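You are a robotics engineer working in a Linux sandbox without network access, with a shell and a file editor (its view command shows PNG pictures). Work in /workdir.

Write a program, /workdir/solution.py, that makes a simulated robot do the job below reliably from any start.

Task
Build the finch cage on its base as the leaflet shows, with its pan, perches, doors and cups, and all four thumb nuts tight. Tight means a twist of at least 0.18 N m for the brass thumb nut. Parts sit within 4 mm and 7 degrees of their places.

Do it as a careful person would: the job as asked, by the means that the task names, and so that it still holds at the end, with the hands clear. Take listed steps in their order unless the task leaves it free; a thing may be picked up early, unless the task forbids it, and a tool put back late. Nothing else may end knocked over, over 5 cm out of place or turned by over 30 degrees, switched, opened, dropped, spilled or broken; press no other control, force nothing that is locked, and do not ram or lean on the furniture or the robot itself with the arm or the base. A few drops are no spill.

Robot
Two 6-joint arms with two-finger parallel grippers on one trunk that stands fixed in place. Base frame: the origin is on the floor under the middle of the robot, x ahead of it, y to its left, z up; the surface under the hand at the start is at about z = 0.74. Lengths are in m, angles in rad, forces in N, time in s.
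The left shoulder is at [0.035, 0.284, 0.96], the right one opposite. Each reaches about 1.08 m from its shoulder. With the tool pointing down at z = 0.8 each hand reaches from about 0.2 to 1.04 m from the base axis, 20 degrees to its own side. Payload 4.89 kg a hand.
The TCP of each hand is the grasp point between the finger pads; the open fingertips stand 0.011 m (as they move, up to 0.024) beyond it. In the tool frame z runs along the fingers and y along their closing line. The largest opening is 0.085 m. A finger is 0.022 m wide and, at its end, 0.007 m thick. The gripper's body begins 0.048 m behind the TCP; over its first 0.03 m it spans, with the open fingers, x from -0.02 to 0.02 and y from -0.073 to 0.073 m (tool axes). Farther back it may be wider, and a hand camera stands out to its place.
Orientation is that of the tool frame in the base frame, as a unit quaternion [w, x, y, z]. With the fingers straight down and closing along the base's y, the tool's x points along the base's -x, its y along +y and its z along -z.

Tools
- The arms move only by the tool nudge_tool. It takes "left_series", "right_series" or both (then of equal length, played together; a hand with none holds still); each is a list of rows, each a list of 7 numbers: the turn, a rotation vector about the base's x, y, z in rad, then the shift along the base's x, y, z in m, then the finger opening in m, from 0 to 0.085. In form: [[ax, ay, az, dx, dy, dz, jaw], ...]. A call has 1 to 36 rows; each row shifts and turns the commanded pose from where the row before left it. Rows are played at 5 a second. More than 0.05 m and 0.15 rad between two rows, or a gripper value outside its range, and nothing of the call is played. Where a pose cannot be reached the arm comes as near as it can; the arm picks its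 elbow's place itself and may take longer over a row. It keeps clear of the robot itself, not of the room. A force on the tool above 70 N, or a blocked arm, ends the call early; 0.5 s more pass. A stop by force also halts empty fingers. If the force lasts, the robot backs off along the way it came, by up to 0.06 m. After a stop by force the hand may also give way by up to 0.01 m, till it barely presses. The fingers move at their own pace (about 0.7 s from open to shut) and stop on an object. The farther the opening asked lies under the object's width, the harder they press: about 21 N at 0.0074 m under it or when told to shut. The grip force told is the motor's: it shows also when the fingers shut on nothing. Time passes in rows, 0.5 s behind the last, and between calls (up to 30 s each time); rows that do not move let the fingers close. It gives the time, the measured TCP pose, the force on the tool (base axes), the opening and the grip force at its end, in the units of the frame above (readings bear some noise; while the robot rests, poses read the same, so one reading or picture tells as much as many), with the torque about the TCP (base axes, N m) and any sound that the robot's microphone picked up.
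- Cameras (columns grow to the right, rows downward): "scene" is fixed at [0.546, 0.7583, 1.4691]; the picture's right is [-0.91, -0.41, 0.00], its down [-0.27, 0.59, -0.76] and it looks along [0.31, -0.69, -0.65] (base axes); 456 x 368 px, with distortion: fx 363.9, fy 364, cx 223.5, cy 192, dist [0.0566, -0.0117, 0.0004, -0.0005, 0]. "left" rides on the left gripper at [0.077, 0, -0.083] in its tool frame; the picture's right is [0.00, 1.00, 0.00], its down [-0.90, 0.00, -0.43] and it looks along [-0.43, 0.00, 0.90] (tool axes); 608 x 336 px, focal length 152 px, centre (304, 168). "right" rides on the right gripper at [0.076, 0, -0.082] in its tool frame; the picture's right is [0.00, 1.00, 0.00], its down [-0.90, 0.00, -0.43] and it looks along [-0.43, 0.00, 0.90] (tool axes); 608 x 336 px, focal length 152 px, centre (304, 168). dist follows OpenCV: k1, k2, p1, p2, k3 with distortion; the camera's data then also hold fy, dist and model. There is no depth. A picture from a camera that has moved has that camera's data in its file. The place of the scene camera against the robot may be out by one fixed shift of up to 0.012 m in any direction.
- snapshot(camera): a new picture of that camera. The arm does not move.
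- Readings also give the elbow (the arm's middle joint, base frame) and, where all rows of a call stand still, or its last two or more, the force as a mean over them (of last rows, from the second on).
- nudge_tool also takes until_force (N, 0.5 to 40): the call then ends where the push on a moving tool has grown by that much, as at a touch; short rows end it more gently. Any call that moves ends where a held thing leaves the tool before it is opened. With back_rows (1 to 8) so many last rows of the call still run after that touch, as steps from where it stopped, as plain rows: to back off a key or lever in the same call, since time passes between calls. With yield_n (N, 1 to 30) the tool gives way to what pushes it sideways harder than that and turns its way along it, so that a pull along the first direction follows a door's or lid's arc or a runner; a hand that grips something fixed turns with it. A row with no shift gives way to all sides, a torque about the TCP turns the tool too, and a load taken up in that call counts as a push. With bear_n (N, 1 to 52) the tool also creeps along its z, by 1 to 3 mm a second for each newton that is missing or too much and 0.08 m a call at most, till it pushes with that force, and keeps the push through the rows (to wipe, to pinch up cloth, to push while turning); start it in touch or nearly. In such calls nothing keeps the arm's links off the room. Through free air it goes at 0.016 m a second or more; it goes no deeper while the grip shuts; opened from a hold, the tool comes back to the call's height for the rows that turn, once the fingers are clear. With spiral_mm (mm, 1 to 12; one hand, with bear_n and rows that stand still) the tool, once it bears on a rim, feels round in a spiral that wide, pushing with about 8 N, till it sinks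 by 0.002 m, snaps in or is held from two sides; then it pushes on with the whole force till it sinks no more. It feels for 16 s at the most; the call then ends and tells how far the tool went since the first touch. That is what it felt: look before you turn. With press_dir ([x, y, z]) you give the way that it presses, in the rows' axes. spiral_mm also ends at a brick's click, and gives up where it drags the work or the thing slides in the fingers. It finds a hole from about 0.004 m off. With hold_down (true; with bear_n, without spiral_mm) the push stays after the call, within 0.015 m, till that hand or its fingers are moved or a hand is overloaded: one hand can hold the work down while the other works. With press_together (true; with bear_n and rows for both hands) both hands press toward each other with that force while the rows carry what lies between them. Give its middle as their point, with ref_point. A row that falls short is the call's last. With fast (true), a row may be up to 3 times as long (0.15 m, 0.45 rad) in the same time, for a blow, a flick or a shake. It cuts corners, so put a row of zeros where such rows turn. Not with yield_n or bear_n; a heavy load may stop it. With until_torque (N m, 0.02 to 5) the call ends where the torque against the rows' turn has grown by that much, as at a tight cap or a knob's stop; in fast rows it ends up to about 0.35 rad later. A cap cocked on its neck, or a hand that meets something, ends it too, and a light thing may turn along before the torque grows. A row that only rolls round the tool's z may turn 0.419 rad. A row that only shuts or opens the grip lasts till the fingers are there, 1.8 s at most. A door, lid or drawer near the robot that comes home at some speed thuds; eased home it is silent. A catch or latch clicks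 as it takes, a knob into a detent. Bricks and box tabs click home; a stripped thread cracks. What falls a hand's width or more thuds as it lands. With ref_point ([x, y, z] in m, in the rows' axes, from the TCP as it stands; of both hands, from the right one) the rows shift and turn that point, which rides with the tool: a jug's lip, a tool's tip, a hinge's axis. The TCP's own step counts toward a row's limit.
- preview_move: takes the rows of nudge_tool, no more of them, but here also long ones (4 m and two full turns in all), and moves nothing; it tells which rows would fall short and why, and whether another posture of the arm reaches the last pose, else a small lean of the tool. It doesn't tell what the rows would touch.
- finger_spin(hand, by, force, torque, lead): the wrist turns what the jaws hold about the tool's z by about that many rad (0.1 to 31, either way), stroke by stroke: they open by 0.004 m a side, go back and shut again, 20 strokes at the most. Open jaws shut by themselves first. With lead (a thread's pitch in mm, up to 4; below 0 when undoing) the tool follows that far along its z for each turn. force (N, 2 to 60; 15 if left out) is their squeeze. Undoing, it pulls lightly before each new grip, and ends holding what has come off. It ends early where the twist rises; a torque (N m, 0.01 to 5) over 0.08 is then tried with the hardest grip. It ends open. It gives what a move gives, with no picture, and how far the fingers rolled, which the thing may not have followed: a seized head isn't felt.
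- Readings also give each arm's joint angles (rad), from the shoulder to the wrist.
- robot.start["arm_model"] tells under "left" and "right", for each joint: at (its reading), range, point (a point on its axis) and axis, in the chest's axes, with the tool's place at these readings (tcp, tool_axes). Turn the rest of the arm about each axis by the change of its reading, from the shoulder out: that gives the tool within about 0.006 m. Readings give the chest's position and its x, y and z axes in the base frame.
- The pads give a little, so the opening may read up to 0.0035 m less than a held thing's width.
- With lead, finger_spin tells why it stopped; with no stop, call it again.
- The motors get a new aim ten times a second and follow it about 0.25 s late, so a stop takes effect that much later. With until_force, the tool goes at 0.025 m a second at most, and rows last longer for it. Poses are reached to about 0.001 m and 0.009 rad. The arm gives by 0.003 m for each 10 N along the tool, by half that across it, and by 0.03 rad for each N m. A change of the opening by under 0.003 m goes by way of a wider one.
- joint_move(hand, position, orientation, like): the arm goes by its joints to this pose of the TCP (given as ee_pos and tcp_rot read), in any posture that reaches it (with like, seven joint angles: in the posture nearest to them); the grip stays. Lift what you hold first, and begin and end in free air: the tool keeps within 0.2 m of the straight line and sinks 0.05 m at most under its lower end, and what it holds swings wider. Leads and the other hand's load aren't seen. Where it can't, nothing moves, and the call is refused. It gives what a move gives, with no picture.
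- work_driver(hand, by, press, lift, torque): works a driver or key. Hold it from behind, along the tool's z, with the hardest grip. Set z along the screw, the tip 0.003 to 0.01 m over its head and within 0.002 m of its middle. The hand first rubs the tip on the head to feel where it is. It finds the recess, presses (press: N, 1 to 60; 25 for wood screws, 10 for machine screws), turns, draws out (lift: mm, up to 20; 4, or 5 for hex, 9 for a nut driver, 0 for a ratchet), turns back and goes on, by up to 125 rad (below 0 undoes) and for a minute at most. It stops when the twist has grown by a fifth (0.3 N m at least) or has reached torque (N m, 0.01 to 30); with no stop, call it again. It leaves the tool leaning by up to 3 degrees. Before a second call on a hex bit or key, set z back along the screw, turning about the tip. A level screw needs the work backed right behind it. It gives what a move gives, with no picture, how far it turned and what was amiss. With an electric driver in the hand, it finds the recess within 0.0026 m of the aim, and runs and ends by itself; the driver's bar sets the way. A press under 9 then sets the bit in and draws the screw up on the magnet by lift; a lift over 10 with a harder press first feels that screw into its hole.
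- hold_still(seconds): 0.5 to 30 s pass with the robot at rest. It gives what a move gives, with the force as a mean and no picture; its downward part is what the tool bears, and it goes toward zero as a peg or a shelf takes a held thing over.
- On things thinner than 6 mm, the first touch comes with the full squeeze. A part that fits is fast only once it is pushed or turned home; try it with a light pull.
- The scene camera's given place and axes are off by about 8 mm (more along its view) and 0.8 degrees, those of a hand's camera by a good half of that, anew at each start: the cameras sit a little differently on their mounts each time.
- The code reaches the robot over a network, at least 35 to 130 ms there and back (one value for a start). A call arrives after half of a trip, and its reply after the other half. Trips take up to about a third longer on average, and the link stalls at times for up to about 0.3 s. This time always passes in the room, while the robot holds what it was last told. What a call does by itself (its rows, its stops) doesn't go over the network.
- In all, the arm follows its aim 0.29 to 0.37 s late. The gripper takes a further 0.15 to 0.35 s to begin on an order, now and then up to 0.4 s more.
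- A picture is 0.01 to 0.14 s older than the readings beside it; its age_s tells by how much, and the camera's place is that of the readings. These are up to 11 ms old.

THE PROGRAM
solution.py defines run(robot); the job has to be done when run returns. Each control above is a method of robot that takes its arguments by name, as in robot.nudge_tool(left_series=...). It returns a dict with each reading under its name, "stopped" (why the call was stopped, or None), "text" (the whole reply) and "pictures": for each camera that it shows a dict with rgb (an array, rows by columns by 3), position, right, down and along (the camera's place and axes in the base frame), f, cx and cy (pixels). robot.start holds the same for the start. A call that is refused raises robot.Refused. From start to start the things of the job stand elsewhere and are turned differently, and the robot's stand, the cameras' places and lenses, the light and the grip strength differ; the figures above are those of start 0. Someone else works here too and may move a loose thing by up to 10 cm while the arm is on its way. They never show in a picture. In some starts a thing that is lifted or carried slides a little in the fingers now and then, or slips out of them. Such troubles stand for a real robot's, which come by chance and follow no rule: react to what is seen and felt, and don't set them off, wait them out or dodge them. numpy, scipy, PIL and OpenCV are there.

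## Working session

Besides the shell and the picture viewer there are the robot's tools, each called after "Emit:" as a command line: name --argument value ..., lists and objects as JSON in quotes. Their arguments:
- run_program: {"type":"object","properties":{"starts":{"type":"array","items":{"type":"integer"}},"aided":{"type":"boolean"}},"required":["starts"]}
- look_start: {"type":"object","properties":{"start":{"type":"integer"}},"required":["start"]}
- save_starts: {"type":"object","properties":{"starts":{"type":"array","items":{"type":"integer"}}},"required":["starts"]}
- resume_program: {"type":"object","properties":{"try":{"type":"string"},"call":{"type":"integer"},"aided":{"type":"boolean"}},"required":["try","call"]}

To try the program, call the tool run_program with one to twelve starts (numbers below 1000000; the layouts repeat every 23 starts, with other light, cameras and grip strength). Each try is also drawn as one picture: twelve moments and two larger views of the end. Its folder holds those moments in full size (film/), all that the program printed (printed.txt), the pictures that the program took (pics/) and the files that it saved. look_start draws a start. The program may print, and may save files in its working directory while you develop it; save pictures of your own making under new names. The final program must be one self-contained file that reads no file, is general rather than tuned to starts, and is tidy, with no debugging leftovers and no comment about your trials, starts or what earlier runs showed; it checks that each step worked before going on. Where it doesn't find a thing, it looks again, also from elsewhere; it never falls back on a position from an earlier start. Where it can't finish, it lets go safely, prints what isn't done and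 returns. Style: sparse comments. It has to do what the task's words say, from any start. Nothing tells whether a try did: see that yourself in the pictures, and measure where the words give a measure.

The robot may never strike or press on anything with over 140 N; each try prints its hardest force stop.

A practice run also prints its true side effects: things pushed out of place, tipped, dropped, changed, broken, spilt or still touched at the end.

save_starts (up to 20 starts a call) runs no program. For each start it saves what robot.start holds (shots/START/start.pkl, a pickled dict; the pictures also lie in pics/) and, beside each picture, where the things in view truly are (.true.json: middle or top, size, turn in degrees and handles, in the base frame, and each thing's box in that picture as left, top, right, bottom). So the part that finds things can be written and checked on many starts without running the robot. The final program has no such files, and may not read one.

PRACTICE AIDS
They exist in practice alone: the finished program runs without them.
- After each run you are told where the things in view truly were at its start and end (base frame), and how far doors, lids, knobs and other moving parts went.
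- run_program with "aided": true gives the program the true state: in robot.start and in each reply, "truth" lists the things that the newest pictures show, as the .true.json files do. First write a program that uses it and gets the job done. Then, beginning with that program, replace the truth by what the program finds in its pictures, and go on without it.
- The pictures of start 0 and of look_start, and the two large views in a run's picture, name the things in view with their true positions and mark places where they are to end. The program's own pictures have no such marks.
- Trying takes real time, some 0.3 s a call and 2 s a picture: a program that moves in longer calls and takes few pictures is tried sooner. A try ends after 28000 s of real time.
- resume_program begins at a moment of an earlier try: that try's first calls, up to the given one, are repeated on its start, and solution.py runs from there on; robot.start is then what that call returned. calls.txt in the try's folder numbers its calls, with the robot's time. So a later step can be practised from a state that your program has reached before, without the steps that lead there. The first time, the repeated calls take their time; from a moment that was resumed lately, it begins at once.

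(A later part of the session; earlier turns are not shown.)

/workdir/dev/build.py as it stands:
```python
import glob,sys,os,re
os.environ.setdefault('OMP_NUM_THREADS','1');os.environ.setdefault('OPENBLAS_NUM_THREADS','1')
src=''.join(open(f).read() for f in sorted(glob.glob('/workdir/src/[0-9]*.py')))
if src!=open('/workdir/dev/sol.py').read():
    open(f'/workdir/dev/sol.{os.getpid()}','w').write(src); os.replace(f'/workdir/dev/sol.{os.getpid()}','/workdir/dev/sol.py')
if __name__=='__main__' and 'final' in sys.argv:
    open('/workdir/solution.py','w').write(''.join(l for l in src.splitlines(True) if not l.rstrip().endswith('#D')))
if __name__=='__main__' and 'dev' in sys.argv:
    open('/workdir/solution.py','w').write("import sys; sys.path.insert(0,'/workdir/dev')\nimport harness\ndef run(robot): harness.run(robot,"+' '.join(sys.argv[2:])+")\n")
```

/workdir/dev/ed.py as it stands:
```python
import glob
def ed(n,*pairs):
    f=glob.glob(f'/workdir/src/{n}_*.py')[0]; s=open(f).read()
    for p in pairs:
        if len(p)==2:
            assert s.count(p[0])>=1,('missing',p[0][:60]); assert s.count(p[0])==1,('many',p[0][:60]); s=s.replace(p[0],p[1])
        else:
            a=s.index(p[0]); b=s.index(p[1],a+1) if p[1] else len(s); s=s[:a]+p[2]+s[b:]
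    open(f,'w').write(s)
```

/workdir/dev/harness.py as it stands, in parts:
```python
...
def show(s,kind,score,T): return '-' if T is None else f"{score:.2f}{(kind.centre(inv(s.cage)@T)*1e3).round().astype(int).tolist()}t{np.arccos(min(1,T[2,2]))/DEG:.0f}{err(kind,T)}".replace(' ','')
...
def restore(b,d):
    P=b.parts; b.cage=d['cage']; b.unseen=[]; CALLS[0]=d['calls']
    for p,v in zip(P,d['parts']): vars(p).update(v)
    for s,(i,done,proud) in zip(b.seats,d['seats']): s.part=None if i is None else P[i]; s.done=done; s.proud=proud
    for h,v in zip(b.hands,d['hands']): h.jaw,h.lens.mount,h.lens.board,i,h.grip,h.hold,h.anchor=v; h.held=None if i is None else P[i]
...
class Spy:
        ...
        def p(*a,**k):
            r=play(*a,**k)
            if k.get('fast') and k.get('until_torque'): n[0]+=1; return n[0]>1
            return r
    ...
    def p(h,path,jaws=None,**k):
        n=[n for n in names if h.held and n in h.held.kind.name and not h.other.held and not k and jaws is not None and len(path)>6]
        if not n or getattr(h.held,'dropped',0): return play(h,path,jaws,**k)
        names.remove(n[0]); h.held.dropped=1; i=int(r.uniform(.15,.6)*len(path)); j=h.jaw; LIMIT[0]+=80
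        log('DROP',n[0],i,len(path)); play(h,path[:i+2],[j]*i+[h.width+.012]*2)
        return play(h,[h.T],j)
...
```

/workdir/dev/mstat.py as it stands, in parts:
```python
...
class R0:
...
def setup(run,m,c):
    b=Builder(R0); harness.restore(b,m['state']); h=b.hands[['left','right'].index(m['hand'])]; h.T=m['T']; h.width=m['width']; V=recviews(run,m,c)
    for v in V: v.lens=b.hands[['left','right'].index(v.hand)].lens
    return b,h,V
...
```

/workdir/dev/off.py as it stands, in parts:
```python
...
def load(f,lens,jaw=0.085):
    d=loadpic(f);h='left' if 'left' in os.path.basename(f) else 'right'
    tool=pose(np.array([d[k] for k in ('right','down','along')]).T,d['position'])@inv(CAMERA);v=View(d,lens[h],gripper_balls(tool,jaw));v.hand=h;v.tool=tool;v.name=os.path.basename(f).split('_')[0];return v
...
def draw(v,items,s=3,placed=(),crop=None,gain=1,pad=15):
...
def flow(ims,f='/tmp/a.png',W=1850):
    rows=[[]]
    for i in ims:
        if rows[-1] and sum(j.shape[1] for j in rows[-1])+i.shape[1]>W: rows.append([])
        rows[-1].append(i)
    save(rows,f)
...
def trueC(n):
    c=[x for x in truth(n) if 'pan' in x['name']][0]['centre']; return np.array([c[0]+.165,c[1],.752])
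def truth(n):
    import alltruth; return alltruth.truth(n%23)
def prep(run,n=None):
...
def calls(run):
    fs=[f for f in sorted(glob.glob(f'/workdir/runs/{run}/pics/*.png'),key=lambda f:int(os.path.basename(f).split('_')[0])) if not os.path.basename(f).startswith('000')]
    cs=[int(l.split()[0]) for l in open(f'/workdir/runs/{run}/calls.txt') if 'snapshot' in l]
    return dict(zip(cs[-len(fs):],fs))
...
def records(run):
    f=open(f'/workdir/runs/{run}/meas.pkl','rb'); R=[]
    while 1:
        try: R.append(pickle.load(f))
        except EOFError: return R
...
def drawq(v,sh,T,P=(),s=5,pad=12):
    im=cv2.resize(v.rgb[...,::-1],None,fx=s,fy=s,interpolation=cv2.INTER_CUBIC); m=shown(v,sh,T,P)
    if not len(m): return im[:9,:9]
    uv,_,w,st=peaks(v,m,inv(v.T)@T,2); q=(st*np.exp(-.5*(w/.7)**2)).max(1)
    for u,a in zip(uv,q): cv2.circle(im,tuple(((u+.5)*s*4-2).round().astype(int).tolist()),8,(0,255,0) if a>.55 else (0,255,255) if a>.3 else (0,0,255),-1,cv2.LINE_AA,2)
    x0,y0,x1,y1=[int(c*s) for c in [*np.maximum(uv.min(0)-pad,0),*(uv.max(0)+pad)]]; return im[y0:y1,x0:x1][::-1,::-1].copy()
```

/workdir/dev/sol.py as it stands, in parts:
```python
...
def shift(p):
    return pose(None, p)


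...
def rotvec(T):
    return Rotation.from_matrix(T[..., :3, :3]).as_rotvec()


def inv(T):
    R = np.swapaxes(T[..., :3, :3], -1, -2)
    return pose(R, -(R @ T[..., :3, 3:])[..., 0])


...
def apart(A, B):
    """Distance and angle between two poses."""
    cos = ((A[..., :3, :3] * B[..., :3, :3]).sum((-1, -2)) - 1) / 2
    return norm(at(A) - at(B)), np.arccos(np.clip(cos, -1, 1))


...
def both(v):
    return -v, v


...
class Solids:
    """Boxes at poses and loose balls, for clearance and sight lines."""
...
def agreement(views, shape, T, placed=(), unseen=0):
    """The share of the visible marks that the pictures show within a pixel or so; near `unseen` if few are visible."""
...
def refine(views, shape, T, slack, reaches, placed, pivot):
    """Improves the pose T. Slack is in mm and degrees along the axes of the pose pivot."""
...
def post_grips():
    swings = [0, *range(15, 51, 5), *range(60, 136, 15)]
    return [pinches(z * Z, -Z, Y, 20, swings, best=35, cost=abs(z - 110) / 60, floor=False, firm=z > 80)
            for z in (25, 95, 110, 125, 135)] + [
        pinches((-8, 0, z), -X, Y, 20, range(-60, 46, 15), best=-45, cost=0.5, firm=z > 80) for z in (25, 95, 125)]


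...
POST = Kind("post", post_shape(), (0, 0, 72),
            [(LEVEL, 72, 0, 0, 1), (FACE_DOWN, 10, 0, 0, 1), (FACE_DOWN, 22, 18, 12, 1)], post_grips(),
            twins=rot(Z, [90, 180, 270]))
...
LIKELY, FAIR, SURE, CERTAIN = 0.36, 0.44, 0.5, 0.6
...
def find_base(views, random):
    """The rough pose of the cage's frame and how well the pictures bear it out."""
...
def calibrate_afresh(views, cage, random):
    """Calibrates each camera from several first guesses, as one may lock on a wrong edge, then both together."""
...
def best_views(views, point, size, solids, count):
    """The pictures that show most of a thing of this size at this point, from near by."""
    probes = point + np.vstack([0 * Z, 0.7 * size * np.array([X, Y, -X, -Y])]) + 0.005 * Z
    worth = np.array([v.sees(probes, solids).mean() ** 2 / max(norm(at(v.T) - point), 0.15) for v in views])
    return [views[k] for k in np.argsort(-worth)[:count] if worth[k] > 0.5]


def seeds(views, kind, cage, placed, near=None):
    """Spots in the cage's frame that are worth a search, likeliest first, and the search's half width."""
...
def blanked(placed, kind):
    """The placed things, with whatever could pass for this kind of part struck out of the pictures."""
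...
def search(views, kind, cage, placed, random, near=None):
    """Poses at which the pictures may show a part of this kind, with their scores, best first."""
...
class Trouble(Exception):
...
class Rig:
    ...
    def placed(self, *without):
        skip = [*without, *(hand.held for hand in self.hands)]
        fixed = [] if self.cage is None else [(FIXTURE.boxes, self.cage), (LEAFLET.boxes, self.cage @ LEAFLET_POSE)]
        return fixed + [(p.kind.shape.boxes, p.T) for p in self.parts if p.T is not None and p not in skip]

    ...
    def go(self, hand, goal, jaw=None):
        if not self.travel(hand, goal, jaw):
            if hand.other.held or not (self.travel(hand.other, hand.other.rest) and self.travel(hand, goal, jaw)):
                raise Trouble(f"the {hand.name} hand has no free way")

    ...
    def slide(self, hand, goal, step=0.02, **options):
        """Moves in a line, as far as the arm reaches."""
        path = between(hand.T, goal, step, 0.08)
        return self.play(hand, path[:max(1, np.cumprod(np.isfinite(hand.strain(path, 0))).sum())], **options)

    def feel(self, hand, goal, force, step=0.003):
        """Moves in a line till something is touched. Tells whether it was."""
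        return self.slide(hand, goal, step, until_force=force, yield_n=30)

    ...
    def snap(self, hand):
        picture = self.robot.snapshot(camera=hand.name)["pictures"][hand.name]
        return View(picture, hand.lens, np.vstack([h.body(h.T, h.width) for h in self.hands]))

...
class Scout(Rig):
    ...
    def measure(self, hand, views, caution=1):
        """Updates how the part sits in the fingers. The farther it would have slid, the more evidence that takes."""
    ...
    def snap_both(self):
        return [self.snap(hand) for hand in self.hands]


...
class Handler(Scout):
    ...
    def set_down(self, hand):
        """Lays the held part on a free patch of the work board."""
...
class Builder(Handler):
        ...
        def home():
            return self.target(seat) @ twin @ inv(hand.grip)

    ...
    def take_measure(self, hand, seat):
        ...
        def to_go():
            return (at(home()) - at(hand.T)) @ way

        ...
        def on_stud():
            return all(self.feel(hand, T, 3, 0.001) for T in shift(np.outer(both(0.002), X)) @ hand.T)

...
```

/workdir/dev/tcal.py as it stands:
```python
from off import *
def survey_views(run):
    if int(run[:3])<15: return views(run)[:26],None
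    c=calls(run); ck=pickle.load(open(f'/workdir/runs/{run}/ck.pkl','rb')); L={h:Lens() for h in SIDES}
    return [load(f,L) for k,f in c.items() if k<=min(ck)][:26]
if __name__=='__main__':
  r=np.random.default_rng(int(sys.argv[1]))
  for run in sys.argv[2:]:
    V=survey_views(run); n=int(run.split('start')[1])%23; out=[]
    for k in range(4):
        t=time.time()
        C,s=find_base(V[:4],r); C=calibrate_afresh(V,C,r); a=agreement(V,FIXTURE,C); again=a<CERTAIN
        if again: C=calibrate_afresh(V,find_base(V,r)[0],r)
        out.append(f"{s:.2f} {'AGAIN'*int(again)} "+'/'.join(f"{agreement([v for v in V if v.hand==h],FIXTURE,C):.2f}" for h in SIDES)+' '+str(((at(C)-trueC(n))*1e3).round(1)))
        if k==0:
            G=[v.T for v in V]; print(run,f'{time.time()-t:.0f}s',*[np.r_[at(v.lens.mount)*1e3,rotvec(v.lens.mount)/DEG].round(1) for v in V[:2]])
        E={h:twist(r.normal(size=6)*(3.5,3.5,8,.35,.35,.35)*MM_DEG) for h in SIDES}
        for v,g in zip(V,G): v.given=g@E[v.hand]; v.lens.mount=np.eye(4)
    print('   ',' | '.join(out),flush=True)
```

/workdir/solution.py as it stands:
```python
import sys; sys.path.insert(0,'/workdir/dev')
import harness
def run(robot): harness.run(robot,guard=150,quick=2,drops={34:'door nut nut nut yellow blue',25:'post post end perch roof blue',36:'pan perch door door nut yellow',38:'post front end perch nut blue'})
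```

```bash
cd /workdir/runs/023_start25; awk '$1>=272 && $1<=292' log.txt | cut -c1-200;  awk '$1>=195 && $1<=232' log.txt | grep -v " mv " | cut -c1-200
```

```text
272 inhand 2 0.50 [-4.6 0.0 -2.2 -0.0 0.8 -0.2] SLID 0.70 [-4.6 0.0 -2.2 -0.0 0.8 -0.2] [62,99,266]t0E[-9,0,-2]
272 base 0.55 0.72 [1.9 1.6 -0.0]
273   mv 518s r 1 uf3 [62.9 97.0 314.5] e [-0.0 -0.0 0.2] 0.25 F [-0.2 0.9 -1.2] w20.2 
274   mv 520s r 18 uf2.5 [63.0 96.9 310.0] e [0.1 -0.1 18.7] 0.35 F [-0.1 -0.6 1.6] w20.2 F!
274 probe 11 0.32 [65,97,263]t0E[-9,-1,-1]
275   mv 520s r 1  [63.2 97.1 314.8] e [0.2 0.2 -0.5] 0.11 F [-0.4 0.2 -1.6] w20.2 
277 inhand 2 0.44 [-4.3 0.0 -2.3 0.0 1.0 -0.1] SLID 0.66 [-4.3 0.0 -2.3 0.0 1.0 -0.1] [66,97,268]t0E[-10,0,-1]
277 base 0.56 0.72 [1.9 1.6 -0.0]
278   mv 522s r 2 uf3 [62.1 103.0 314.0] e [-0.7 -0.0 -0.1] 0.06 F [0.1 0.7 -1.0] w20.2 
279   mv 523s r 1  [63.4 102.4 314.9] e [0.6 -0.6 0.8] 0.06 F [-1.0 0.5 0.1] w20.2 
280   mv 525s r 19 uf2.5 [63.6 103.4 309.8] e [0.8 0.4 18.7] 0.20 F [0.1 1.6 1.4] w20.2 F!
280 probe 12 0.26 [66,103,263]t0E[-9,0,-1]
281   mv 526s r 1  [63.7 103.4 315.1] e [0.1 0.0 0.0] 0.16 F [0.6 0.4 -1.5] w20.2 
283 inhand 2 0.43 [-5.9 0.0 -1.1 0.0 1.0 -0.1] SLID 0.66 [-5.9 0.0 -1.1 0.0 1.0 -0.1] [66,103,266]t0E[-10,0,-1]
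283 base 0.55 0.72 [2.0 1.7 -0.0]
284   mv 528s r 1 uf3 [65.9 100.2 316.1] e [-0.3 0.2 0.1] 0.08 F [0.1 -0.1 0.1] w20.2 
285   mv 532s r 18 uf2.5 [66.6 99.9 292.8] e [0.4 -0.2 -0.2] 0.08 F [-0.3 -0.1 -0.7] w20.2 
285 probe 13 19.21 [68,100,244]t0E[-10,0,-1]
286   mv 537s r 29 uf4 [65.0 100.1 202.2] e [0.3 0.1 53.5] 0.32 F [0.0 0.9 -1.1] w20.2 F!
287   mv 540s r 11 uf8 [65.0 100.2 150.6] e [0.3 0.2 1.9] 0.43 F [1.0 -1.0 2.5] w20.2 
287 left -0.11
288   mv 542s r 1  [65.0 100.2 150.5] e [0.0 0.0 -0.1] 0.00 F [0.1 -0.9 -0.1] w31.4 
289   mv 543s r 5  [29.5 100.1 183.7] e [-0.4 -0.0 -2.4] 0.44 F [0.2 -0.6 0.2] w31.4 
291 check rear left post 0.69 [1.1 0.9 0.9] [-0.2 0.1 -6.3] [65,100,102]t0E[-12,0,-1]
291 == front left post 543s cpu85 21:45
292   mv 550s l 30  [-239.3 430.6 309.8] e [0.1 -0.1 0.8] 0.13 F [-0.7 -0.2 -0.1] w60.4 
196 confirm 0.67 False 0.51[62,255,16]t91E[-1,0,5]
199 MOVED in hand [-0.6 0.7 17.8] down is [0.7 -0.0 0.7]
199 meet [-215.6 50.6 135.0] [0.6 -0.6 -0.5] at[7.3 0.0 117.3] z[-0.7 0.0 -0.7] skew0 open34 world z[0.0 0.7 -0.7] x[0.6 -0.6 -0.5]
203 inhand 2 0.63 [0.1 -0.0 0.1 0.0 -0.1 0.0]  0.69 [-0.0 -0.0 1.8 -0.0 1.7 0.0] [-185,1,130]t80E[-2,0,4]
203 meet [-215.8 51.7 134.7] [0.6 -0.6 -0.5] at[7.3 0.0 117.3] z[-0.7 0.0 -0.7] skew0 open34 world z[0.0 0.7 -0.8] x[0.6 -0.6 -0.5]
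205 inhand 3 0.62 [0.0 -0.0 -0.1 0.0 -0.3 0.0]  0.72 [5.7 -0.1 3.3 0.2 -1.0 -0.4] [-185,1,130]t79E[-2,-1,4]
210 put rear left post right tool z [0.7 0.0 -0.7] x [0.7 0.0 0.7]
214 inhand 2 0.44 [2.7 -0.0 4.5 0.2 3.0 -0.4] SLID 0.58 [2.7 -0.0 4.5 0.2 3.0 -0.4] [72,99,284]t3E[2,0,-1]
214 base 0.56 0.73 [1.8 1.6 -0.0]
216 probe 0 0.13 [65,100,263]t0E[2,0,-1]
219 inhand 2 0.50 [-0.5 0.0 -0.3 0.0 -0.2 0.0]  0.60 [2.3 -0.1 8.3 0.1 6.1 0.4] [58,100,269]t3E[-6,0,0]
219 base 0.56 0.73 [1.9 1.5 -0.0]
221 probe 1 -1.20 [63,100,264]t0E[-6,0,0]
224 inhand 2 0.46 [-3.4 0.0 -1.7 0.0 -0.2 -0.0] SLID 0.59 [-3.4 0.0 -1.7 0.0 -0.2 -0.0] [60,100,267]t0E[-9,0,-1]
224 base 0.56 0.73 [2.0 1.7 -0.0]
227 probe 2 2.90 [65,99,260]t0E[-9,0,-1]
230 inhand 2 0.40 [-4.2 0.0 -2.2 -0.0 0.7 -0.0] SLID 0.64 [-4.2 0.0 -2.2 -0.0 0.7 -0.0] [64,99,268]t1E[-9,0,-1]
230 base 0.57 0.72 [1.7 1.6 -0.0]
232 probe 3 3.23 [65,99,260]t0E[-9,0,-1]
```

```bash
cd /workdir/runs; python3 - <<'E'
import re,glob,numpy as np
for f in sorted(glob.glob('02[23]*/log.txt')):
    A=np.array([[float(x) for x in re.sub(r'[\[\]]|base','',l).split()] for l in open(f) if re.match(r'\d+ base \S+ \S+ \[',l)])
    if not len(A): continue
    g=A[:,2]-A[:,1]; print(f,len(A),'gain pct',np.percentile(g,[50,90,100]).round(2))
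    for a in A[g>.07][::max(1,int((g>.07).sum()/8))]: print('    ',a)
    P=[(int(l.split()[0]),[t[1] for t in eval(l.split(' ',1)[1]) if 'pan' in t[0]]) for l in open(f.replace('log','truth'))]
    P=[(c,tuple(p[0])) for c,p in P if p]; print('   pan',[p for i,p in enumerate(P) if p[1][2]<.772 and (i==0 or p[1]!=P[i-1][1])][:12])
E
```

```text
022_start10/log.txt 20 gain pct [0.02 0.07 0.18]
     [196.     0.67   0.85   0.9   -0.4    0.  ]
     [378.     0.69   0.8   -0.8   -0.6   -0.  ]
   pan [(1, (0.695, -0.1, 0.763)), (115, (0.829, -0.102, 0.77)), (116, (0.829, -0.102, 0.769)), (226, (0.828, -0.102, 0.769)), (486, (0.829, -0.102, 0.769)), (518, (0.829, -0.103, 0.769)), (529, (0.829, -0.102, 0.769)), (530, (0.829, -0.103, 0.769))]
022_start18/log.txt 23 gain pct [0.03 0.08 0.11]
     [66.    0.58  0.66 -0.5  -1.3  -0.  ]
     [147.     0.71   0.78  -0.2   -0.9   -0.  ]
     [190.     0.73   0.84  -0.8   -0.3   -0.  ]
     [301.     0.63   0.71  -0.6   -0.7   -0.  ]
   pan [(1, (0.695, 0.1, 0.763)), (70, (0.829, 0.099, 0.77)), (71, (0.829, 0.099, 0.769)), (106, (0.829, 0.1, 0.769)), (129, (0.828, 0.099, 0.769)), (420, (0.829, 0.099, 0.769)), (421, (0.829, 0.1, 0.769)), (422, (0.828, 0.1, 0.769)), (423, (0.829, 0.1, 0.769)), (424, (0.829, 0.099, 0.769)), (429, (0.828, 0.099, 0.769)), (432, (0.829, 0.099, 0.769))]
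022_start20/log.txt 22 gain pct [0.03 0.06 0.07]
     [ 3.24e+02  7.20e-01  7.90e-01  6.00e-01  1.00e-01 -0.00e+00]
   pan [(1, (0.745, 0.0, 0.763)), (61, (0.745, 0.001, 0.763)), (68, (0.77, 0.0, 0.771)), (69, (0.879, 0.0, 0.771)), (70, (0.879, 0.0, 0.769)), (406, (0.878, 0.0, 0.769)), (407, (0.879, 0.0, 0.769)), (415, (0.878, 0.0, 0.769)), (416, (0.878, -0.001, 0.769)), (418, (0.878, 0.0, 0.769)), (440, (0.878, -0.001, 0.769)), (448, (0.879, -0.001, 0.769))]
022_start8/log.txt 20 gain pct [0.01 0.13 0.18]
     [134.     0.71   0.78   0.8   -0.5   -0.  ]
     [156.     0.66   0.74   0.6   -0.4    0.  ]
     [177.     0.66   0.79   0.4   -0.6    0.  ]
     [198.     0.71   0.81  -1.1   -0.4    0.  ]
     [ 5.22e+02  5.80e-01  7.60e-01  1.10e+00  1.00e-01 -0.00e+00]
     [ 6.39e+02  4.60e-01  6.10e-01  1.70e+00 -7.00e-01  0.00e+00]
   pan [(1, (0.695, 0.05, 0.763)), (115, (0.829, 0.05, 0.77)), (116, (0.829, 0.05, 0.769)), (504, (0.828, 0.05, 0.77)), (505, (0.829, 0.05, 0.769)), (528, (0.829, 0.049, 0.769)), (533, (0.829, 0.05, 0.769)), (534, (0.829, 0.049, 0.769)), (537, (0.829, 0.05, 0.769)), (569, (0.829, 0.05, 0.77)), (570, (0.829, 0.05, 0.769)), (588, (0.828, 0.05, 0.769))]
023_start25/log.txt 35 gain pct [0.09 0.17 0.24]
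     [158.     0.62   0.71   0.     1.7   -0.  ]
     [219.     0.56   0.73   1.9    1.5   -0.  ]
     [230.     0.57   0.72   1.7    1.6   -0.  ]
     [241.     0.57   0.72   2.     1.7   -0.  ]
     [252.     0.57   0.71   1.7    1.4   -0.  ]
     [262.     0.55   0.72   1.9    1.6   -0.  ]
     [272.     0.55   0.72   1.9    1.6   -0.  ]
     [283.     0.55   0.72   2.     1.7   -0.  ]
     [ 7.34e+02  5.10e-01  7.50e-01  2.00e+00  1.00e-01 -0.00e+00]
     [ 8.08e+02  4.50e-01  5.90e-01 -2.20e+00  1.00e+00 -0.00e+00]
   pan [(1, (0.695, -0.05, 0.763)), (114, (0.829, -0.05, 0.77)), (115, (0.829, -0.05, 0.769)), (154, (0.829, -0.05, 0.769)), (286, (0.828, -0.05, 0.769)), (330, (0.829, -0.05, 0.769)), (706, (0.829, -0.051, 0.769)), (716, (0.829, -0.05, 0.769)), (717, (0.829, -0.051, 0.769)), (738, (0.829, -0.05, 0.769)), (750, (0.829, -0.051, 0.769)), (776, (0.829, -0.05, 0.769))]
023_start34/log.txt 20 gain pct [0.02 0.08 0.08]
     [130.     0.74   0.82   0.5   -0.3   -0.  ]
     [431.     0.62   0.7    0.9    0.     0.  ]
     [ 4.93e+02  6.70e-01  7.50e-01  1.20e+00  3.00e-01 -0.00e+00]
   pan [(1, (0.695, 0.0, 0.763)), (61, (0.695, 0.0, 0.764)), (69, (0.829, 0.001, 0.771)), (70, (0.829, 0.001, 0.769)), (436, (0.829, 0.0, 0.769)), (444, (0.829, 0.0, 0.77)), (445, (0.829, 0.0, 0.769)), (464, (0.829, 0.001, 0.769)), (473, (0.828, 0.001, 0.769)), (475, (0.829, 0.001, 0.769)), (503, (0.828, 0.001, 0.769))]
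023_start38/log.txt 5 gain pct [0.03 0.05 0.06]
   pan [(1, (0.695, 0.05, 0.763)), (61, (0.695, 0.049, 0.763)), (69, (0.829, 0.049, 0.77)), (70, (0.829, 0.049, 0.769))]
```

```bash
cd /workdir/dev; python3 - <<'E'
from mstat import *
from tcal import survey_views
run='023_start25'; c=calls(run); m=[m for m in records(run) if m['call']==219][0]
b,h,V=setup(run,m,c); r=np.random.default_rng(0)
print([np.r_[at(x.lens.mount)*1e3,rotvec(x.lens.mount)/DEG].round(1) for x in b.hands],(at(b.cage)-trueC(25))*1e3)
def rep():
  P=[(p.kind.shape.boxes, p.T) for p in b.parts if p.built]
  for W in ([V[0]],[V[1]],V):
    T=refine(W, FIXTURE, b.cage, (2, 2, 0.02, 0.01, 0.01, 0.3), (5,3,2,1.5), P, b.cage); print([v.hand for v in W],agreement(W,FIXTURE,b.cage,P),agreement(W,FIXTURE,T,P),(at(T)-at(b.cage))*1e3,rotvec(T@inv(b.cage))/DEG)
rep(); ims=[drawq(v,FIXTURE,b.cage,s=3) for v in V]
S=survey_views(run); C=calibrate_afresh(S,find_base(S[:4],r)[0],r); b.cage=C
for x,s in zip(b.hands,S[:2]): x.lens.mount=s.lens.mount
print([np.r_[at(x.lens.mount)*1e3,rotvec(x.lens.mount)/DEG].round(1) for x in b.hands],(at(b.cage)-trueC(25))*1e3); rep(); flow(ims)
E
```

```text
[array([ 1.2,  4.1, -0.3,  0.5,  0.2, -0. ]), array([-0.3,  5. , -3.7, -0.3, -0.2,  0.1])] [-0.11 -0.29 -1.19]
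['left'] 0.6003588288688576 0.8121994632870161 [ 2.02  1.67 -0.  ] [ 0.    0.   -0.19]
['right'] 0.4700258651874765 0.5472246333449802 [ 0.14  1.15 -0.  ] [ 0.   -0.   -0.15]
['left', 'right'] 0.5604545268818051 0.7286360762895768 [ 1.89  1.5  -0.  ] [ 0.  -0.  -0.2]
[array([ 1.2,  4.1, -0.4,  0.5,  0.2, -0. ]), array([-0.3,  5. , -3.7, -0.3, -0.2,  0.1])] [-0.13 -0.27 -1.19]
['left'] 0.5989325942113009 0.8135174071085044 [2.04 1.65 0.  ] [ 0.    0.   -0.19]
['right'] 0.4747986040113846 0.5549381918478857 [ 0.26  1.14 -0.  ] [ 0.   -0.   -0.15]
['left', 'right'] 0.5609262442298424 0.7284382472901312 [ 1.91  1.46 -0.  ] [ 0.  -0.  -0.2]
```

View /tmp/a.png

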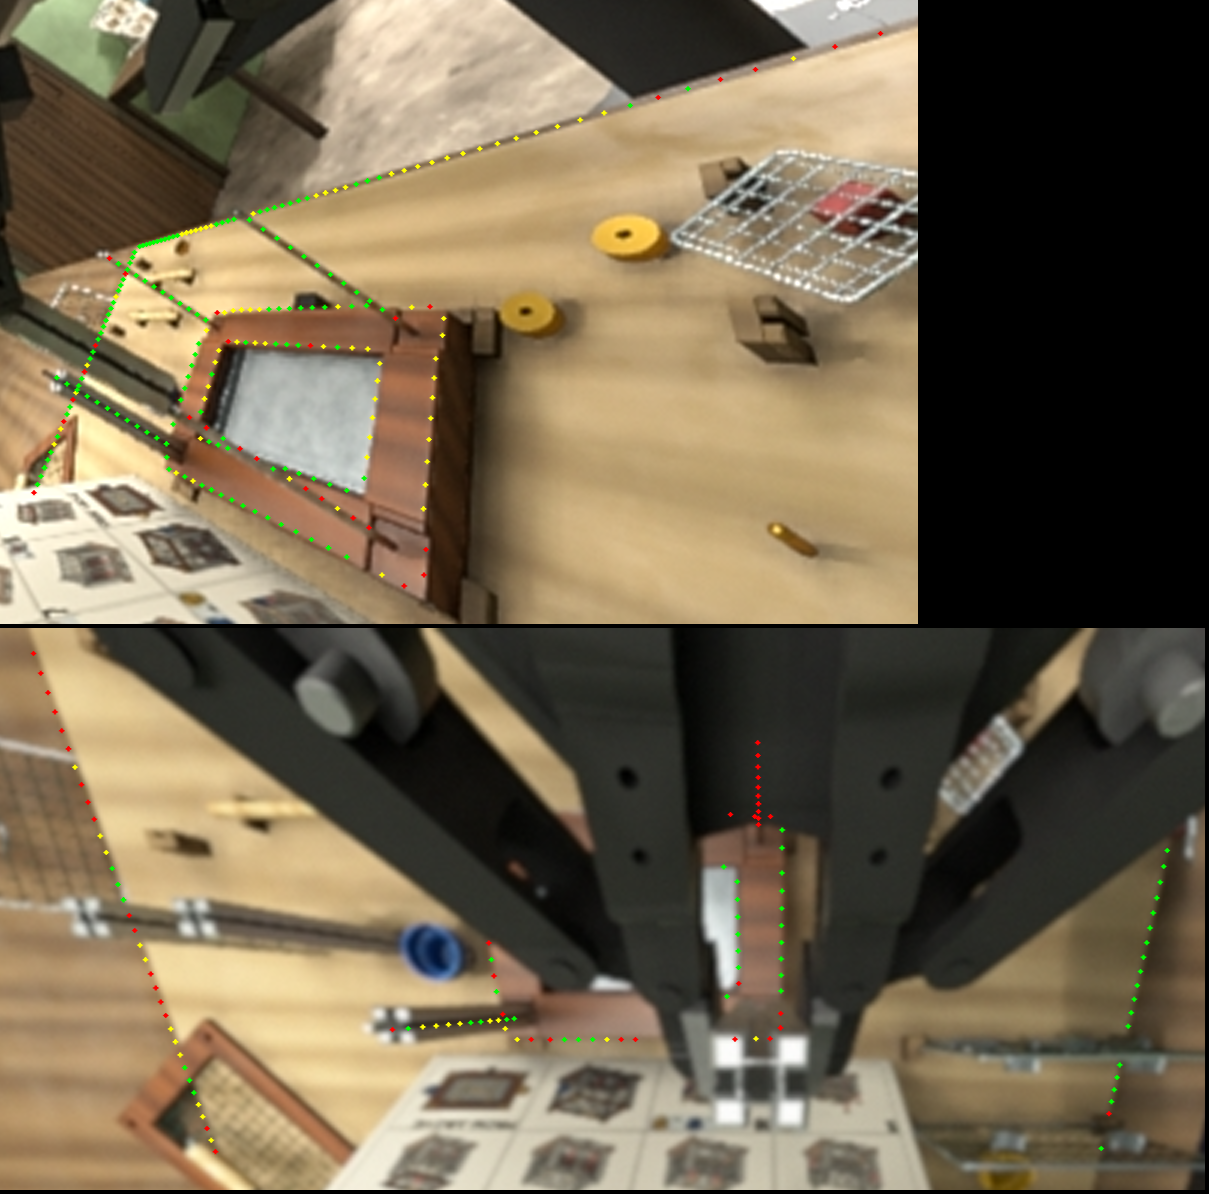

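```bash
cd /workdir/dev; python3 - <<'E'
from ed import ed
ed(60,('''        if max(scores) > max(before + 0.2, SURE):
            change = fits[np.argmax(scores)] @ inv(self.cage)
            self.cage = change @ self.cage
''','''        cage = fits[np.argmax(scores)]
        if max(scores) > max(before + 0.2, SURE) and np.dot(apart(cage, self.cage), (1, 0.12)) > 0.0035:
            change, self.cage = cage @ inv(self.cage), cage
'''))
ed(70,('''    def set_down(self, hand):
        """Lays the held part on a free patch of the work board."""''','''    def set_down(self, hand, anyhow=True):
        """Lays the held part on a free patch of the work board or, failing that and if it must, where it is."""'''),
('''            self.go(hand, above[cost.argmin()])
''','''            self.go(hand, above[cost.argmin()])
        elif not anyhow:
            return
'''),
("        spots = spots @ self.random.choice(part.kind.twins, len(spots))\n","        spots = spots @ self.random.choice(part.kind.lookalikes, len(xy)) @ self.random.choice(part.kind.twins, len(xy))\n"))
ed(80,('            if not (self.start_thread if seat.thread','        part.T, part.built, part.fell_from, seat.part','''            entered = (self.start_thread if seat.thread else self.feel_in)(hand, seat, home)
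        except Trouble:
            if hand.held or seat.thread:
                raise
            entered = True  # it has slipped here, perhaps into its place
        if not entered:
            self.slide(hand, shift(R @ seat.hover) @ home())
            self.set_down(hand, anyhow=False)
            raise Trouble(f"the {seat.name} would not go in")
'''),
('''    def take_measure(self, hand, seat):
        views = [self.snap(hand)] if seat.thread else self.snap_both()
        self.measure(hand, views)''','''    def take_measure(self, hand, seat, caution=1):
        views = [self.snap(hand)] if seat.thread else self.snap_both()
        self.measure(hand, views, caution)'''),
('''    def feel_in(self''','''    def caught(self, hand, steps):
        """Whether the held part is stopped before the end of each of these steps."""
        return all(self.feel(hand, T, 3, 0.001) for T in shift(steps) @ hand.T)

    def feel_in(self'''),
('''            if seat.run - to_go() > seat.catch:
''','''            may_be_beside = seat.kind is POST and k > 1
            if seat.run - to_go() > seat.catch and (not may_be_beside or self.caught(hand, 0.005 * np.r_[across, -across])):
'''),
('''                    self.slide(hand, shift(R @ seat.hover) @ home())
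                self.take_measure(hand, seat)
''','''                    self.slide(hand, shift(R @ seat.hover) @ home())
                self.take_measure(hand, seat, caution=0.85**k)
'''),
('''        def on_stud():
            return all(self.feel(hand, T, 3, 0.001) for T in shift(np.outer(both(0.002), X)) @ hand.T)

''','''        wiggle = np.outer(both(0.002), X)
'''),
("caught = hand.T[2, 3] < home()[2, 3] + 0.0015 and on_stud()","caught = hand.T[2, 3] < home()[2, 3] + 0.0015 and self.caught(hand, wiggle)"),
("if caught or on_stud():","if caught or self.caught(hand, wiggle):"))
E
python3 build.py; cat fdrop.py; awk '$1>=80 && $1<=142' ../runs/023_start38/log.txt | grep -v " mv " | cut -c1-200; grep "^8[5-9] \|^9[0-2] " ../runs/023_start38/truth.txt | python3 -c "
import sys
for l in sys.stdin: print(l.split()[0],[t[1:] for t in eval(l.split(' ',1)[1]) if 'post' in t[0]])" | tail -2
```

```text
# planner test on dropped poses: python3 fdrop.py N kindword..
from fake import *
FALLS={POST:[rot(X,90)],BACK:[rot(X,-90),rot(X,83.4)],FRONT:[rot(X,-95.6),rot(X,83.4)],PERCH:[LEVEL],NUT:[FLIPS[0],rot(X,90),LEVEL],SEED_CUP:[rot(X,73),FLIPS[0]],WATER_CUP:[rot(X,73),FLIPS[0]],
 ROOF:[LEVEL],DOOR:[FACE_UP,FACE_DOWN,rot(X,-60)],END:[FACE_UP,rot(X,-58),rot(X,-127)],PAN:[LEVEL]}
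def case(kind,j,seed):
    r=np.random.default_rng(seed); b=make(int(r.integers(23))); steps=[g for g in b.steps if g[0].kind is kind]; g=steps[r.integers(len(steps))]
    for h in b.steps[:b.steps.index(g)]: skip(b,h)
    if len(g)>1 and r.random()<.5: k=r.integers(2); skip(b,[g[k]]); g=[g[1-k]]
    P=[p for p in b.parts if p.kind is kind and not p.built and p.T is not None]
    if not P: return case(kind,j,seed+1000)
    p=P[r.integers(len(P))]; c=kind.centre(inv(b.cage)@p.T)[:2]; S=Solids(b.placed(p))
    for i in range(3000):
        xy=c*r.uniform(.6,1)+r.normal(0,.04+i*1e-4,2); T=b.cage@shift(np.r_[xy,0])@rot(Z,r.uniform(0,360))@FALLS[kind][j]@inv(kind.middle)
        low=carry(inv(b.cage)@T,kind.balls[:,:3])[:,2].min()-.0015
        T=shift(Z*(ground(np.eye(4),xy[None],0)[0,2]-low))@T
        if kind.rests is CUP_RESTS and j==0: T=shift(Z*(b.cage[2,3]+ground(np.eye(4),xy[None],19)[0,2]-kind.centre(T)[2]))@T
        if xy[0]>-.26 and xy[1]<.57 and S.gaps(moved_balls(shift(Z*.008*(kind.rests is CUP_RESTS))@T,kind.balls)).min()>-.001: break
    p.T=T; p.fell_from=kind.centre(T)
    for h in b.hands: b.park(h)
    return b,g,p,xy
if __name__=='__main__':
  for kind in FALLS:
    if any(w in kind.name for w in sys.argv[2:]):
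        for j in range(len(FALLS[kind])):
            out=[]; t=time.time(); ok=0
            for seed in range(int(sys.argv[1])):
                harness.F=open('/dev/null','w'); b,g,p,xy=case(kind,j,seed)
                for a in range(3):
                    try: p.fell_from=p.fell_from if p.T is None else kind.centre(p.T); b.add(list(g)); ok+=1; break
                    except Trouble as e: why=str(e)
                else: out.append(f'{seed}@{(xy*1e3).round().astype(int).tolist()}:{why[:14]}'.replace(' ',''))
                out.append('h%d'%sum('HO' in n for n in b.notes))
            print(kind.name,j,f'{ok}/{sys.argv[1]} cpu{time.time()-t:.0f}',*out,flush=True)
80 confirm 0.64 True 0.79[5,225,72]t0E[-1,0,0]
83 put rear left post left tool z [0.3 0.0 -0.9] x [-0.9 -0.0 -0.3]
83 DROP post 6 15
85 TROUBLE the post slipped out of the fingers
85 == rear left post 169s cpu48 21:33
91 track post -
91 near 0.55[67,133,72]t0E[17,2,0] 0.52[95,327,72]t0E[89,40,0]
95 track post 0.32[67,133,72]t0E[17,3,0]
95 near 0.47[59,109,72]t0E[9,-22,0] 0.36[37,64,32]t95E[-13,-66,-40]
140 tour 0.52[98,255,72]t0E[93,-32,0] 0.50[179,355,10]t90E[173,68,-62] 0.50[94,332,72]t0E[89,44,0] 0.46[69,111,72]t0E[19,-19,0]
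91 [([0.91, 0.18, 0.824], -147.0, 19), ([0.865, -0.175, 0.824], -90.0, 0), ([0.865, 0.337, 0.824], -90.0, 0), ([0.865, -0.237, 0.824], -90.0, 0)]
92 [([0.91, 0.18, 0.824], -147.0, 19), ([0.865, -0.175, 0.824], -90.0, 0), ([0.865, 0.337, 0.824], -90.0, 0), ([0.865, -0.237, 0.824], -90.0, 0)]
```

```bash
cd /workdir/dev; python3 - <<'E'
from mstat import *
run='023_start38'; c=calls(run); ck=pickle.load(open(f'/workdir/runs/{run}/ck.pkl','rb')); b=Builder(R0); harness.restore(b,ck[85][1])
V=[load(c[k],{h.name:h.lens for h in b.hands},.06) for k in c if 85<k<=95]
F=search(V[:3],POST,b.cage,b.placed(),b.random,at(b.cage@mm(50,150,10)))
print([harness.show(b,POST,*f) for f in F[:4]])
flow([draw(v,[(POST.shape,b.cage@mm(50,130,0))],3,crop='auto',pad=50) for v in V[:4]])
E
```

```text
['0.41[65,133,72]t0', '0.40[94,327,72]t0', '0.38[86,92,72]t0', '0.32[91,229,72]t0']
```

View /tmp/a.png

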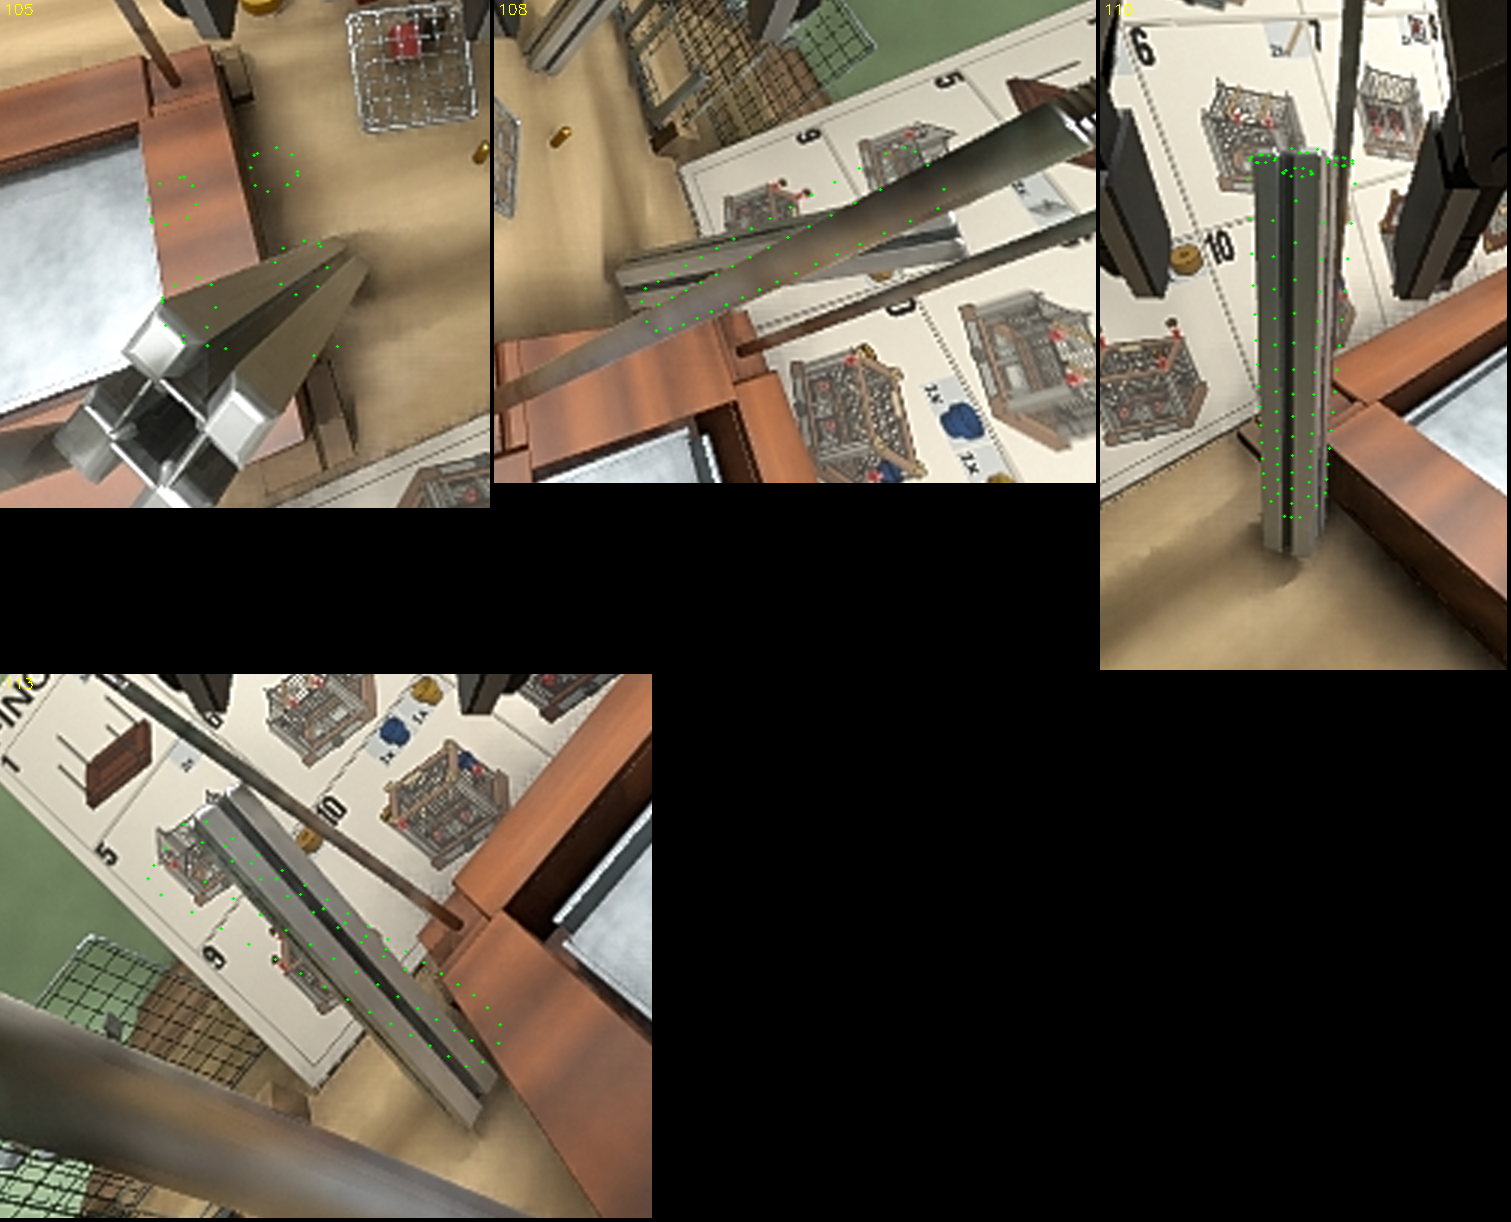

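```bash
cd /workdir/dev; python3 - <<'E'
from ed import ed
ed(42,('''            [(LEVEL, 72, 0, 0, 1), (FACE_DOWN, 10, 0, 0, 1), (FACE_DOWN, 22, 18, 12, 1)], post_grips(),
            twins=rot(Z, [90, 180, 270]))''','''            [(LEVEL, 72, 0, 0, 1), (FACE_DOWN, 10, 0, 0, 1), (FACE_DOWN, 22, 18, 12, 1), (LEVEL, 68, 35, 6, 1)],
            post_grips(), twins=rot(Z, [90, 180, 270]))'''))
ed(60,("min(2 * kind.size, 0.07)","min(1.8 * kind.size, 0.13)"))
E
python3 - <<'E'
from mstat import *
run='023_start38'; c=calls(run); ck=pickle.load(open(f'/workdir/runs/{run}/ck.pkl','rb')); b=Builder(R0); harness.restore(b,ck[85][1])
L={h.name:h.lens for h in b.hands}
V=[load(c[k],L,.06) for k in c if 85<k<=95]
for i in range(3):
  t=time.time(); F=search(V[:3],POST,b.cage,b.placed(),b.random,at(b.cage@mm(50,150,10)))
  print([harness.show(b,POST,*f) for f in F[:4]],time.time()-t)
V=[load(c[k],L,.06) for k in c if 95<k<=140]
t=time.time(); F=search(V,POST,b.cage,b.placed(),b.random)
print([harness.show(b,POST,*f) for f in F[:4]],time.time()-t)
E
```

```text
['0.42[55,128,68]t24', '0.40[94,327,72]t0', '0.38[86,92,72]t0', '0.32[91,229,72]t0'] 2.6280033588409424
['0.45[112,97,72]t0', '0.42[65,133,72]t0', '0.40[93,327,72]t0', '0.37[93,255,76]t5'] 1.9525249004364014
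['0.41[91,325,74]t3', '0.38[86,92,72]t0', '0.38[95,257,69]t2', '0.37[66,133,72]t0'] 1.6770195960998535
['0.70[49,130,71]t19', '0.41[94,332,72]t0', '0.41[99,256,72]t0', '0.40[301,-401,-2]t90'] 12.28576374053955
```

```bash
cd /workdir/dev; grep -h END ../runs/02[23]*/log.txt; python3 build.py; (python3 stock.py 007_start{1,3,4,5,7,9,13,14,17,18,21,22} > /tmp/stockA.txt 2>&1 &); timeout 575 python3 stock.py 016_start{0,2,6,8} 017_start{10,11,12,15} 018_start{16,19,20} > /tmp/stockB.txt 2>&1; cat /tmp/stockA.txt /tmp/stockB.txt | cut -c1-200
```

```text
568 END 1171s cpu147 mem453 missing ['front left thumb nut', 'front right thumb nut']
597 END 1289s cpu94 mem293 missing []
697 END 1442s cpu121 mem293 missing ['front left thumb nut', 'front right thumb nut']
670 END 1426s cpu146 mem463 missing []
838 END 1718s cpu163 mem400 missing []
590 END 1252s cpu116 mem301 missing []
393 END 822s cpu170 mem435 missing ['pan', 'rear left post']
290 END 623s cpu117 mem303 missing ['front left post', 'back']
007_start1 46s [ 0.71  0.27 -0.77] [ 0.22 -0.26  0.42] ['perch off 4 t0/90']
007_start3 46s [ 0.11  0.08 -0.93] [ 0.21 -0.28  1.49] []
007_start4 44s [ 0.7   0.06 -0.5 ] [ 0.19 -0.32  0.35] []
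007_start5 50s [ 0.95 -1.07 -0.61] [ 0.07 -0.37  0.29] []
007_start7 46s [ 0.36  0.31 -0.5 ] [ 0.28 -0.31  0.59] []
007_start9 39s [ 0.15 -0.24 -0.08] [ 0.13 -0.32  0.81] ['door off 3 t68/60']
007_start13 42s [ 0.02 -0.97 -0.04] [ 0.04 -0.27  1.57] []
007_start14 48s [ 0.18 -0.57 -0.5 ] [-0.04 -0.17  1.09] ['yellow cup off 4 t0/0']
007_start17 42s [ 0.88 -0.8  -0.14] [-0.02 -0.22  0.77] []
007_start18 41s [-0.55 -0.29 -0.88] [ 0.01 -0.13  2.08] []
007_start21 43s [ 0.21 -0.39 -0.28] [ 0.18 -0.17  0.43] []
016_start0 48s [-0.24  0.   -0.77] [-0.04 -0.28  1.32] ['NO thumb nut']
016_start2 47s [-0.43  0.27 -0.87] [ 0.15 -0.2   1.19] []
016_start6 49s [ 0.48 -0.06 -0.26] [ 0.1  -0.35  0.8 ] []
016_start8 48s [-0.33  0.26 -0.98] [-0.14 -0.28  1.12] ['door off 9 t94/60', 'yellow cup off 6 t0/0']
017_start10 44s [ 0.21 -0.33 -0.69] [ 0.19 -0.21  0.93] ['door off 36 t7/90']
017_start11 54s [-0.2   0.49 -0.57] [ 0.18 -0.24  2.02] []
017_start12 51s [ 0.16 -0.78 -0.43] [ 0.04 -0.43  0.71] []
017_start15 42s [ 0.99 -1.03 -0.48] [ 0.16 -0.51  0.87] ['post off 3 t0/0']
018_start16 42s [ 0.15 -0.25 -0.26] [ 0.3  -0.39  0.9 ] []
018_start19 45s [-0.08 -0.22 -0.68] [-0.01 -0.26  1.73] []
018_start20 50s [-0.07  0.5  -1.2 ] [ 0.29 -0.13  1.31] ['door off 2 t86/90']
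```

```bash
cd /workdir/dev; tail -1 /tmp/stockA.txt; python3 - <<'E'
from stock import *
V,C=prep('016_start0',26); b=Builder(R0); b.cage=C; b.unseen=[]
_,Ts=pickle.load(open('layouts/0.pkl','rb')); _,To=pickle.load(open('layouts_old/0.pkl','rb'))
for p,T,U in zip(b.parts,Ts,To):
    if p.kind in (NUT,DOOR,END): print(p.kind.name,harness.show(b,p.kind,0,T),harness.show(b,p.kind,0,U))
    p.T=None if p.kind is NUT else T
print([(t['name'],((t['centre']-at(C))*1e3).round(),t['tilt']) for t in truth(0) if 'nut' in t['name']])
F=search(V,NUT,C,b.placed(),b.random); print([harness.show(b,NUT,*f) for f in F[:7]])
print((np.array(seeds(V,NUT,C,blanked(b.placed(),NUT))[0])*1e3).round().tolist())
E
```

```text
007_start22 45s [-0.25  0.45 -1.12] [ 0.13 -0.15  1.74] ['door off 4 t55/60']
door 0.00[-141,306,22]t90 0.00[-141,306,22]t90
door 0.00[-63,289,31]t3 0.00[-64,289,31]t3
end 0.00[-193,428,34]t50 0.00[-193,428,34]t50
end 0.00[-192,-367,41]t68 0.00[-192,-367,41]t68
thumb nut 0.00[-232,-113,9]t0 0.00[-232,-113,9]t0
thumb nut 0.00[-227,228,9]t0 0.00[-227,228,9]t0
thumb nut 0.00[-121,110,9]t0 0.00[-121,110,9]t0
thumb nut - 0.00[13,447,-3]t65
[]
['0.76[-232,-113,9]t0', '0.73[-227,228,9]t0', '0.69[-121,110,9]t0', '0.34[-135,-354,9]t5', '0.19[185,-374,18]t66', '0.08[171,-322,6]t46']
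[[-236.0, -112.0], [-228.0, 232.0], [-124.0, 104.0], [-112.0, 120.0], [-144.0, -352.0], [-224.0, 212.0], [-12.0, 480.0], [-216.0, -112.0], [0.0, 444.0], [176.0, -320.0], [172.0, -292.0], [184.0, -344.0], [188.0, -368.0], [192.0, -392.0]]
```

```bash
cd /workdir/dev; python3 - <<'E'
from stock import *
V,C=prep('016_start0',26)
T=C@mm(-135,-354,0); W=best_views(V,at(T),.02,Solids([(FIXTURE.boxes,C)]),5)
flow([draw(v,[(NUT.shape,T)],4,crop='auto',pad=35) for v in W])
E
```

```text
(no output)
```

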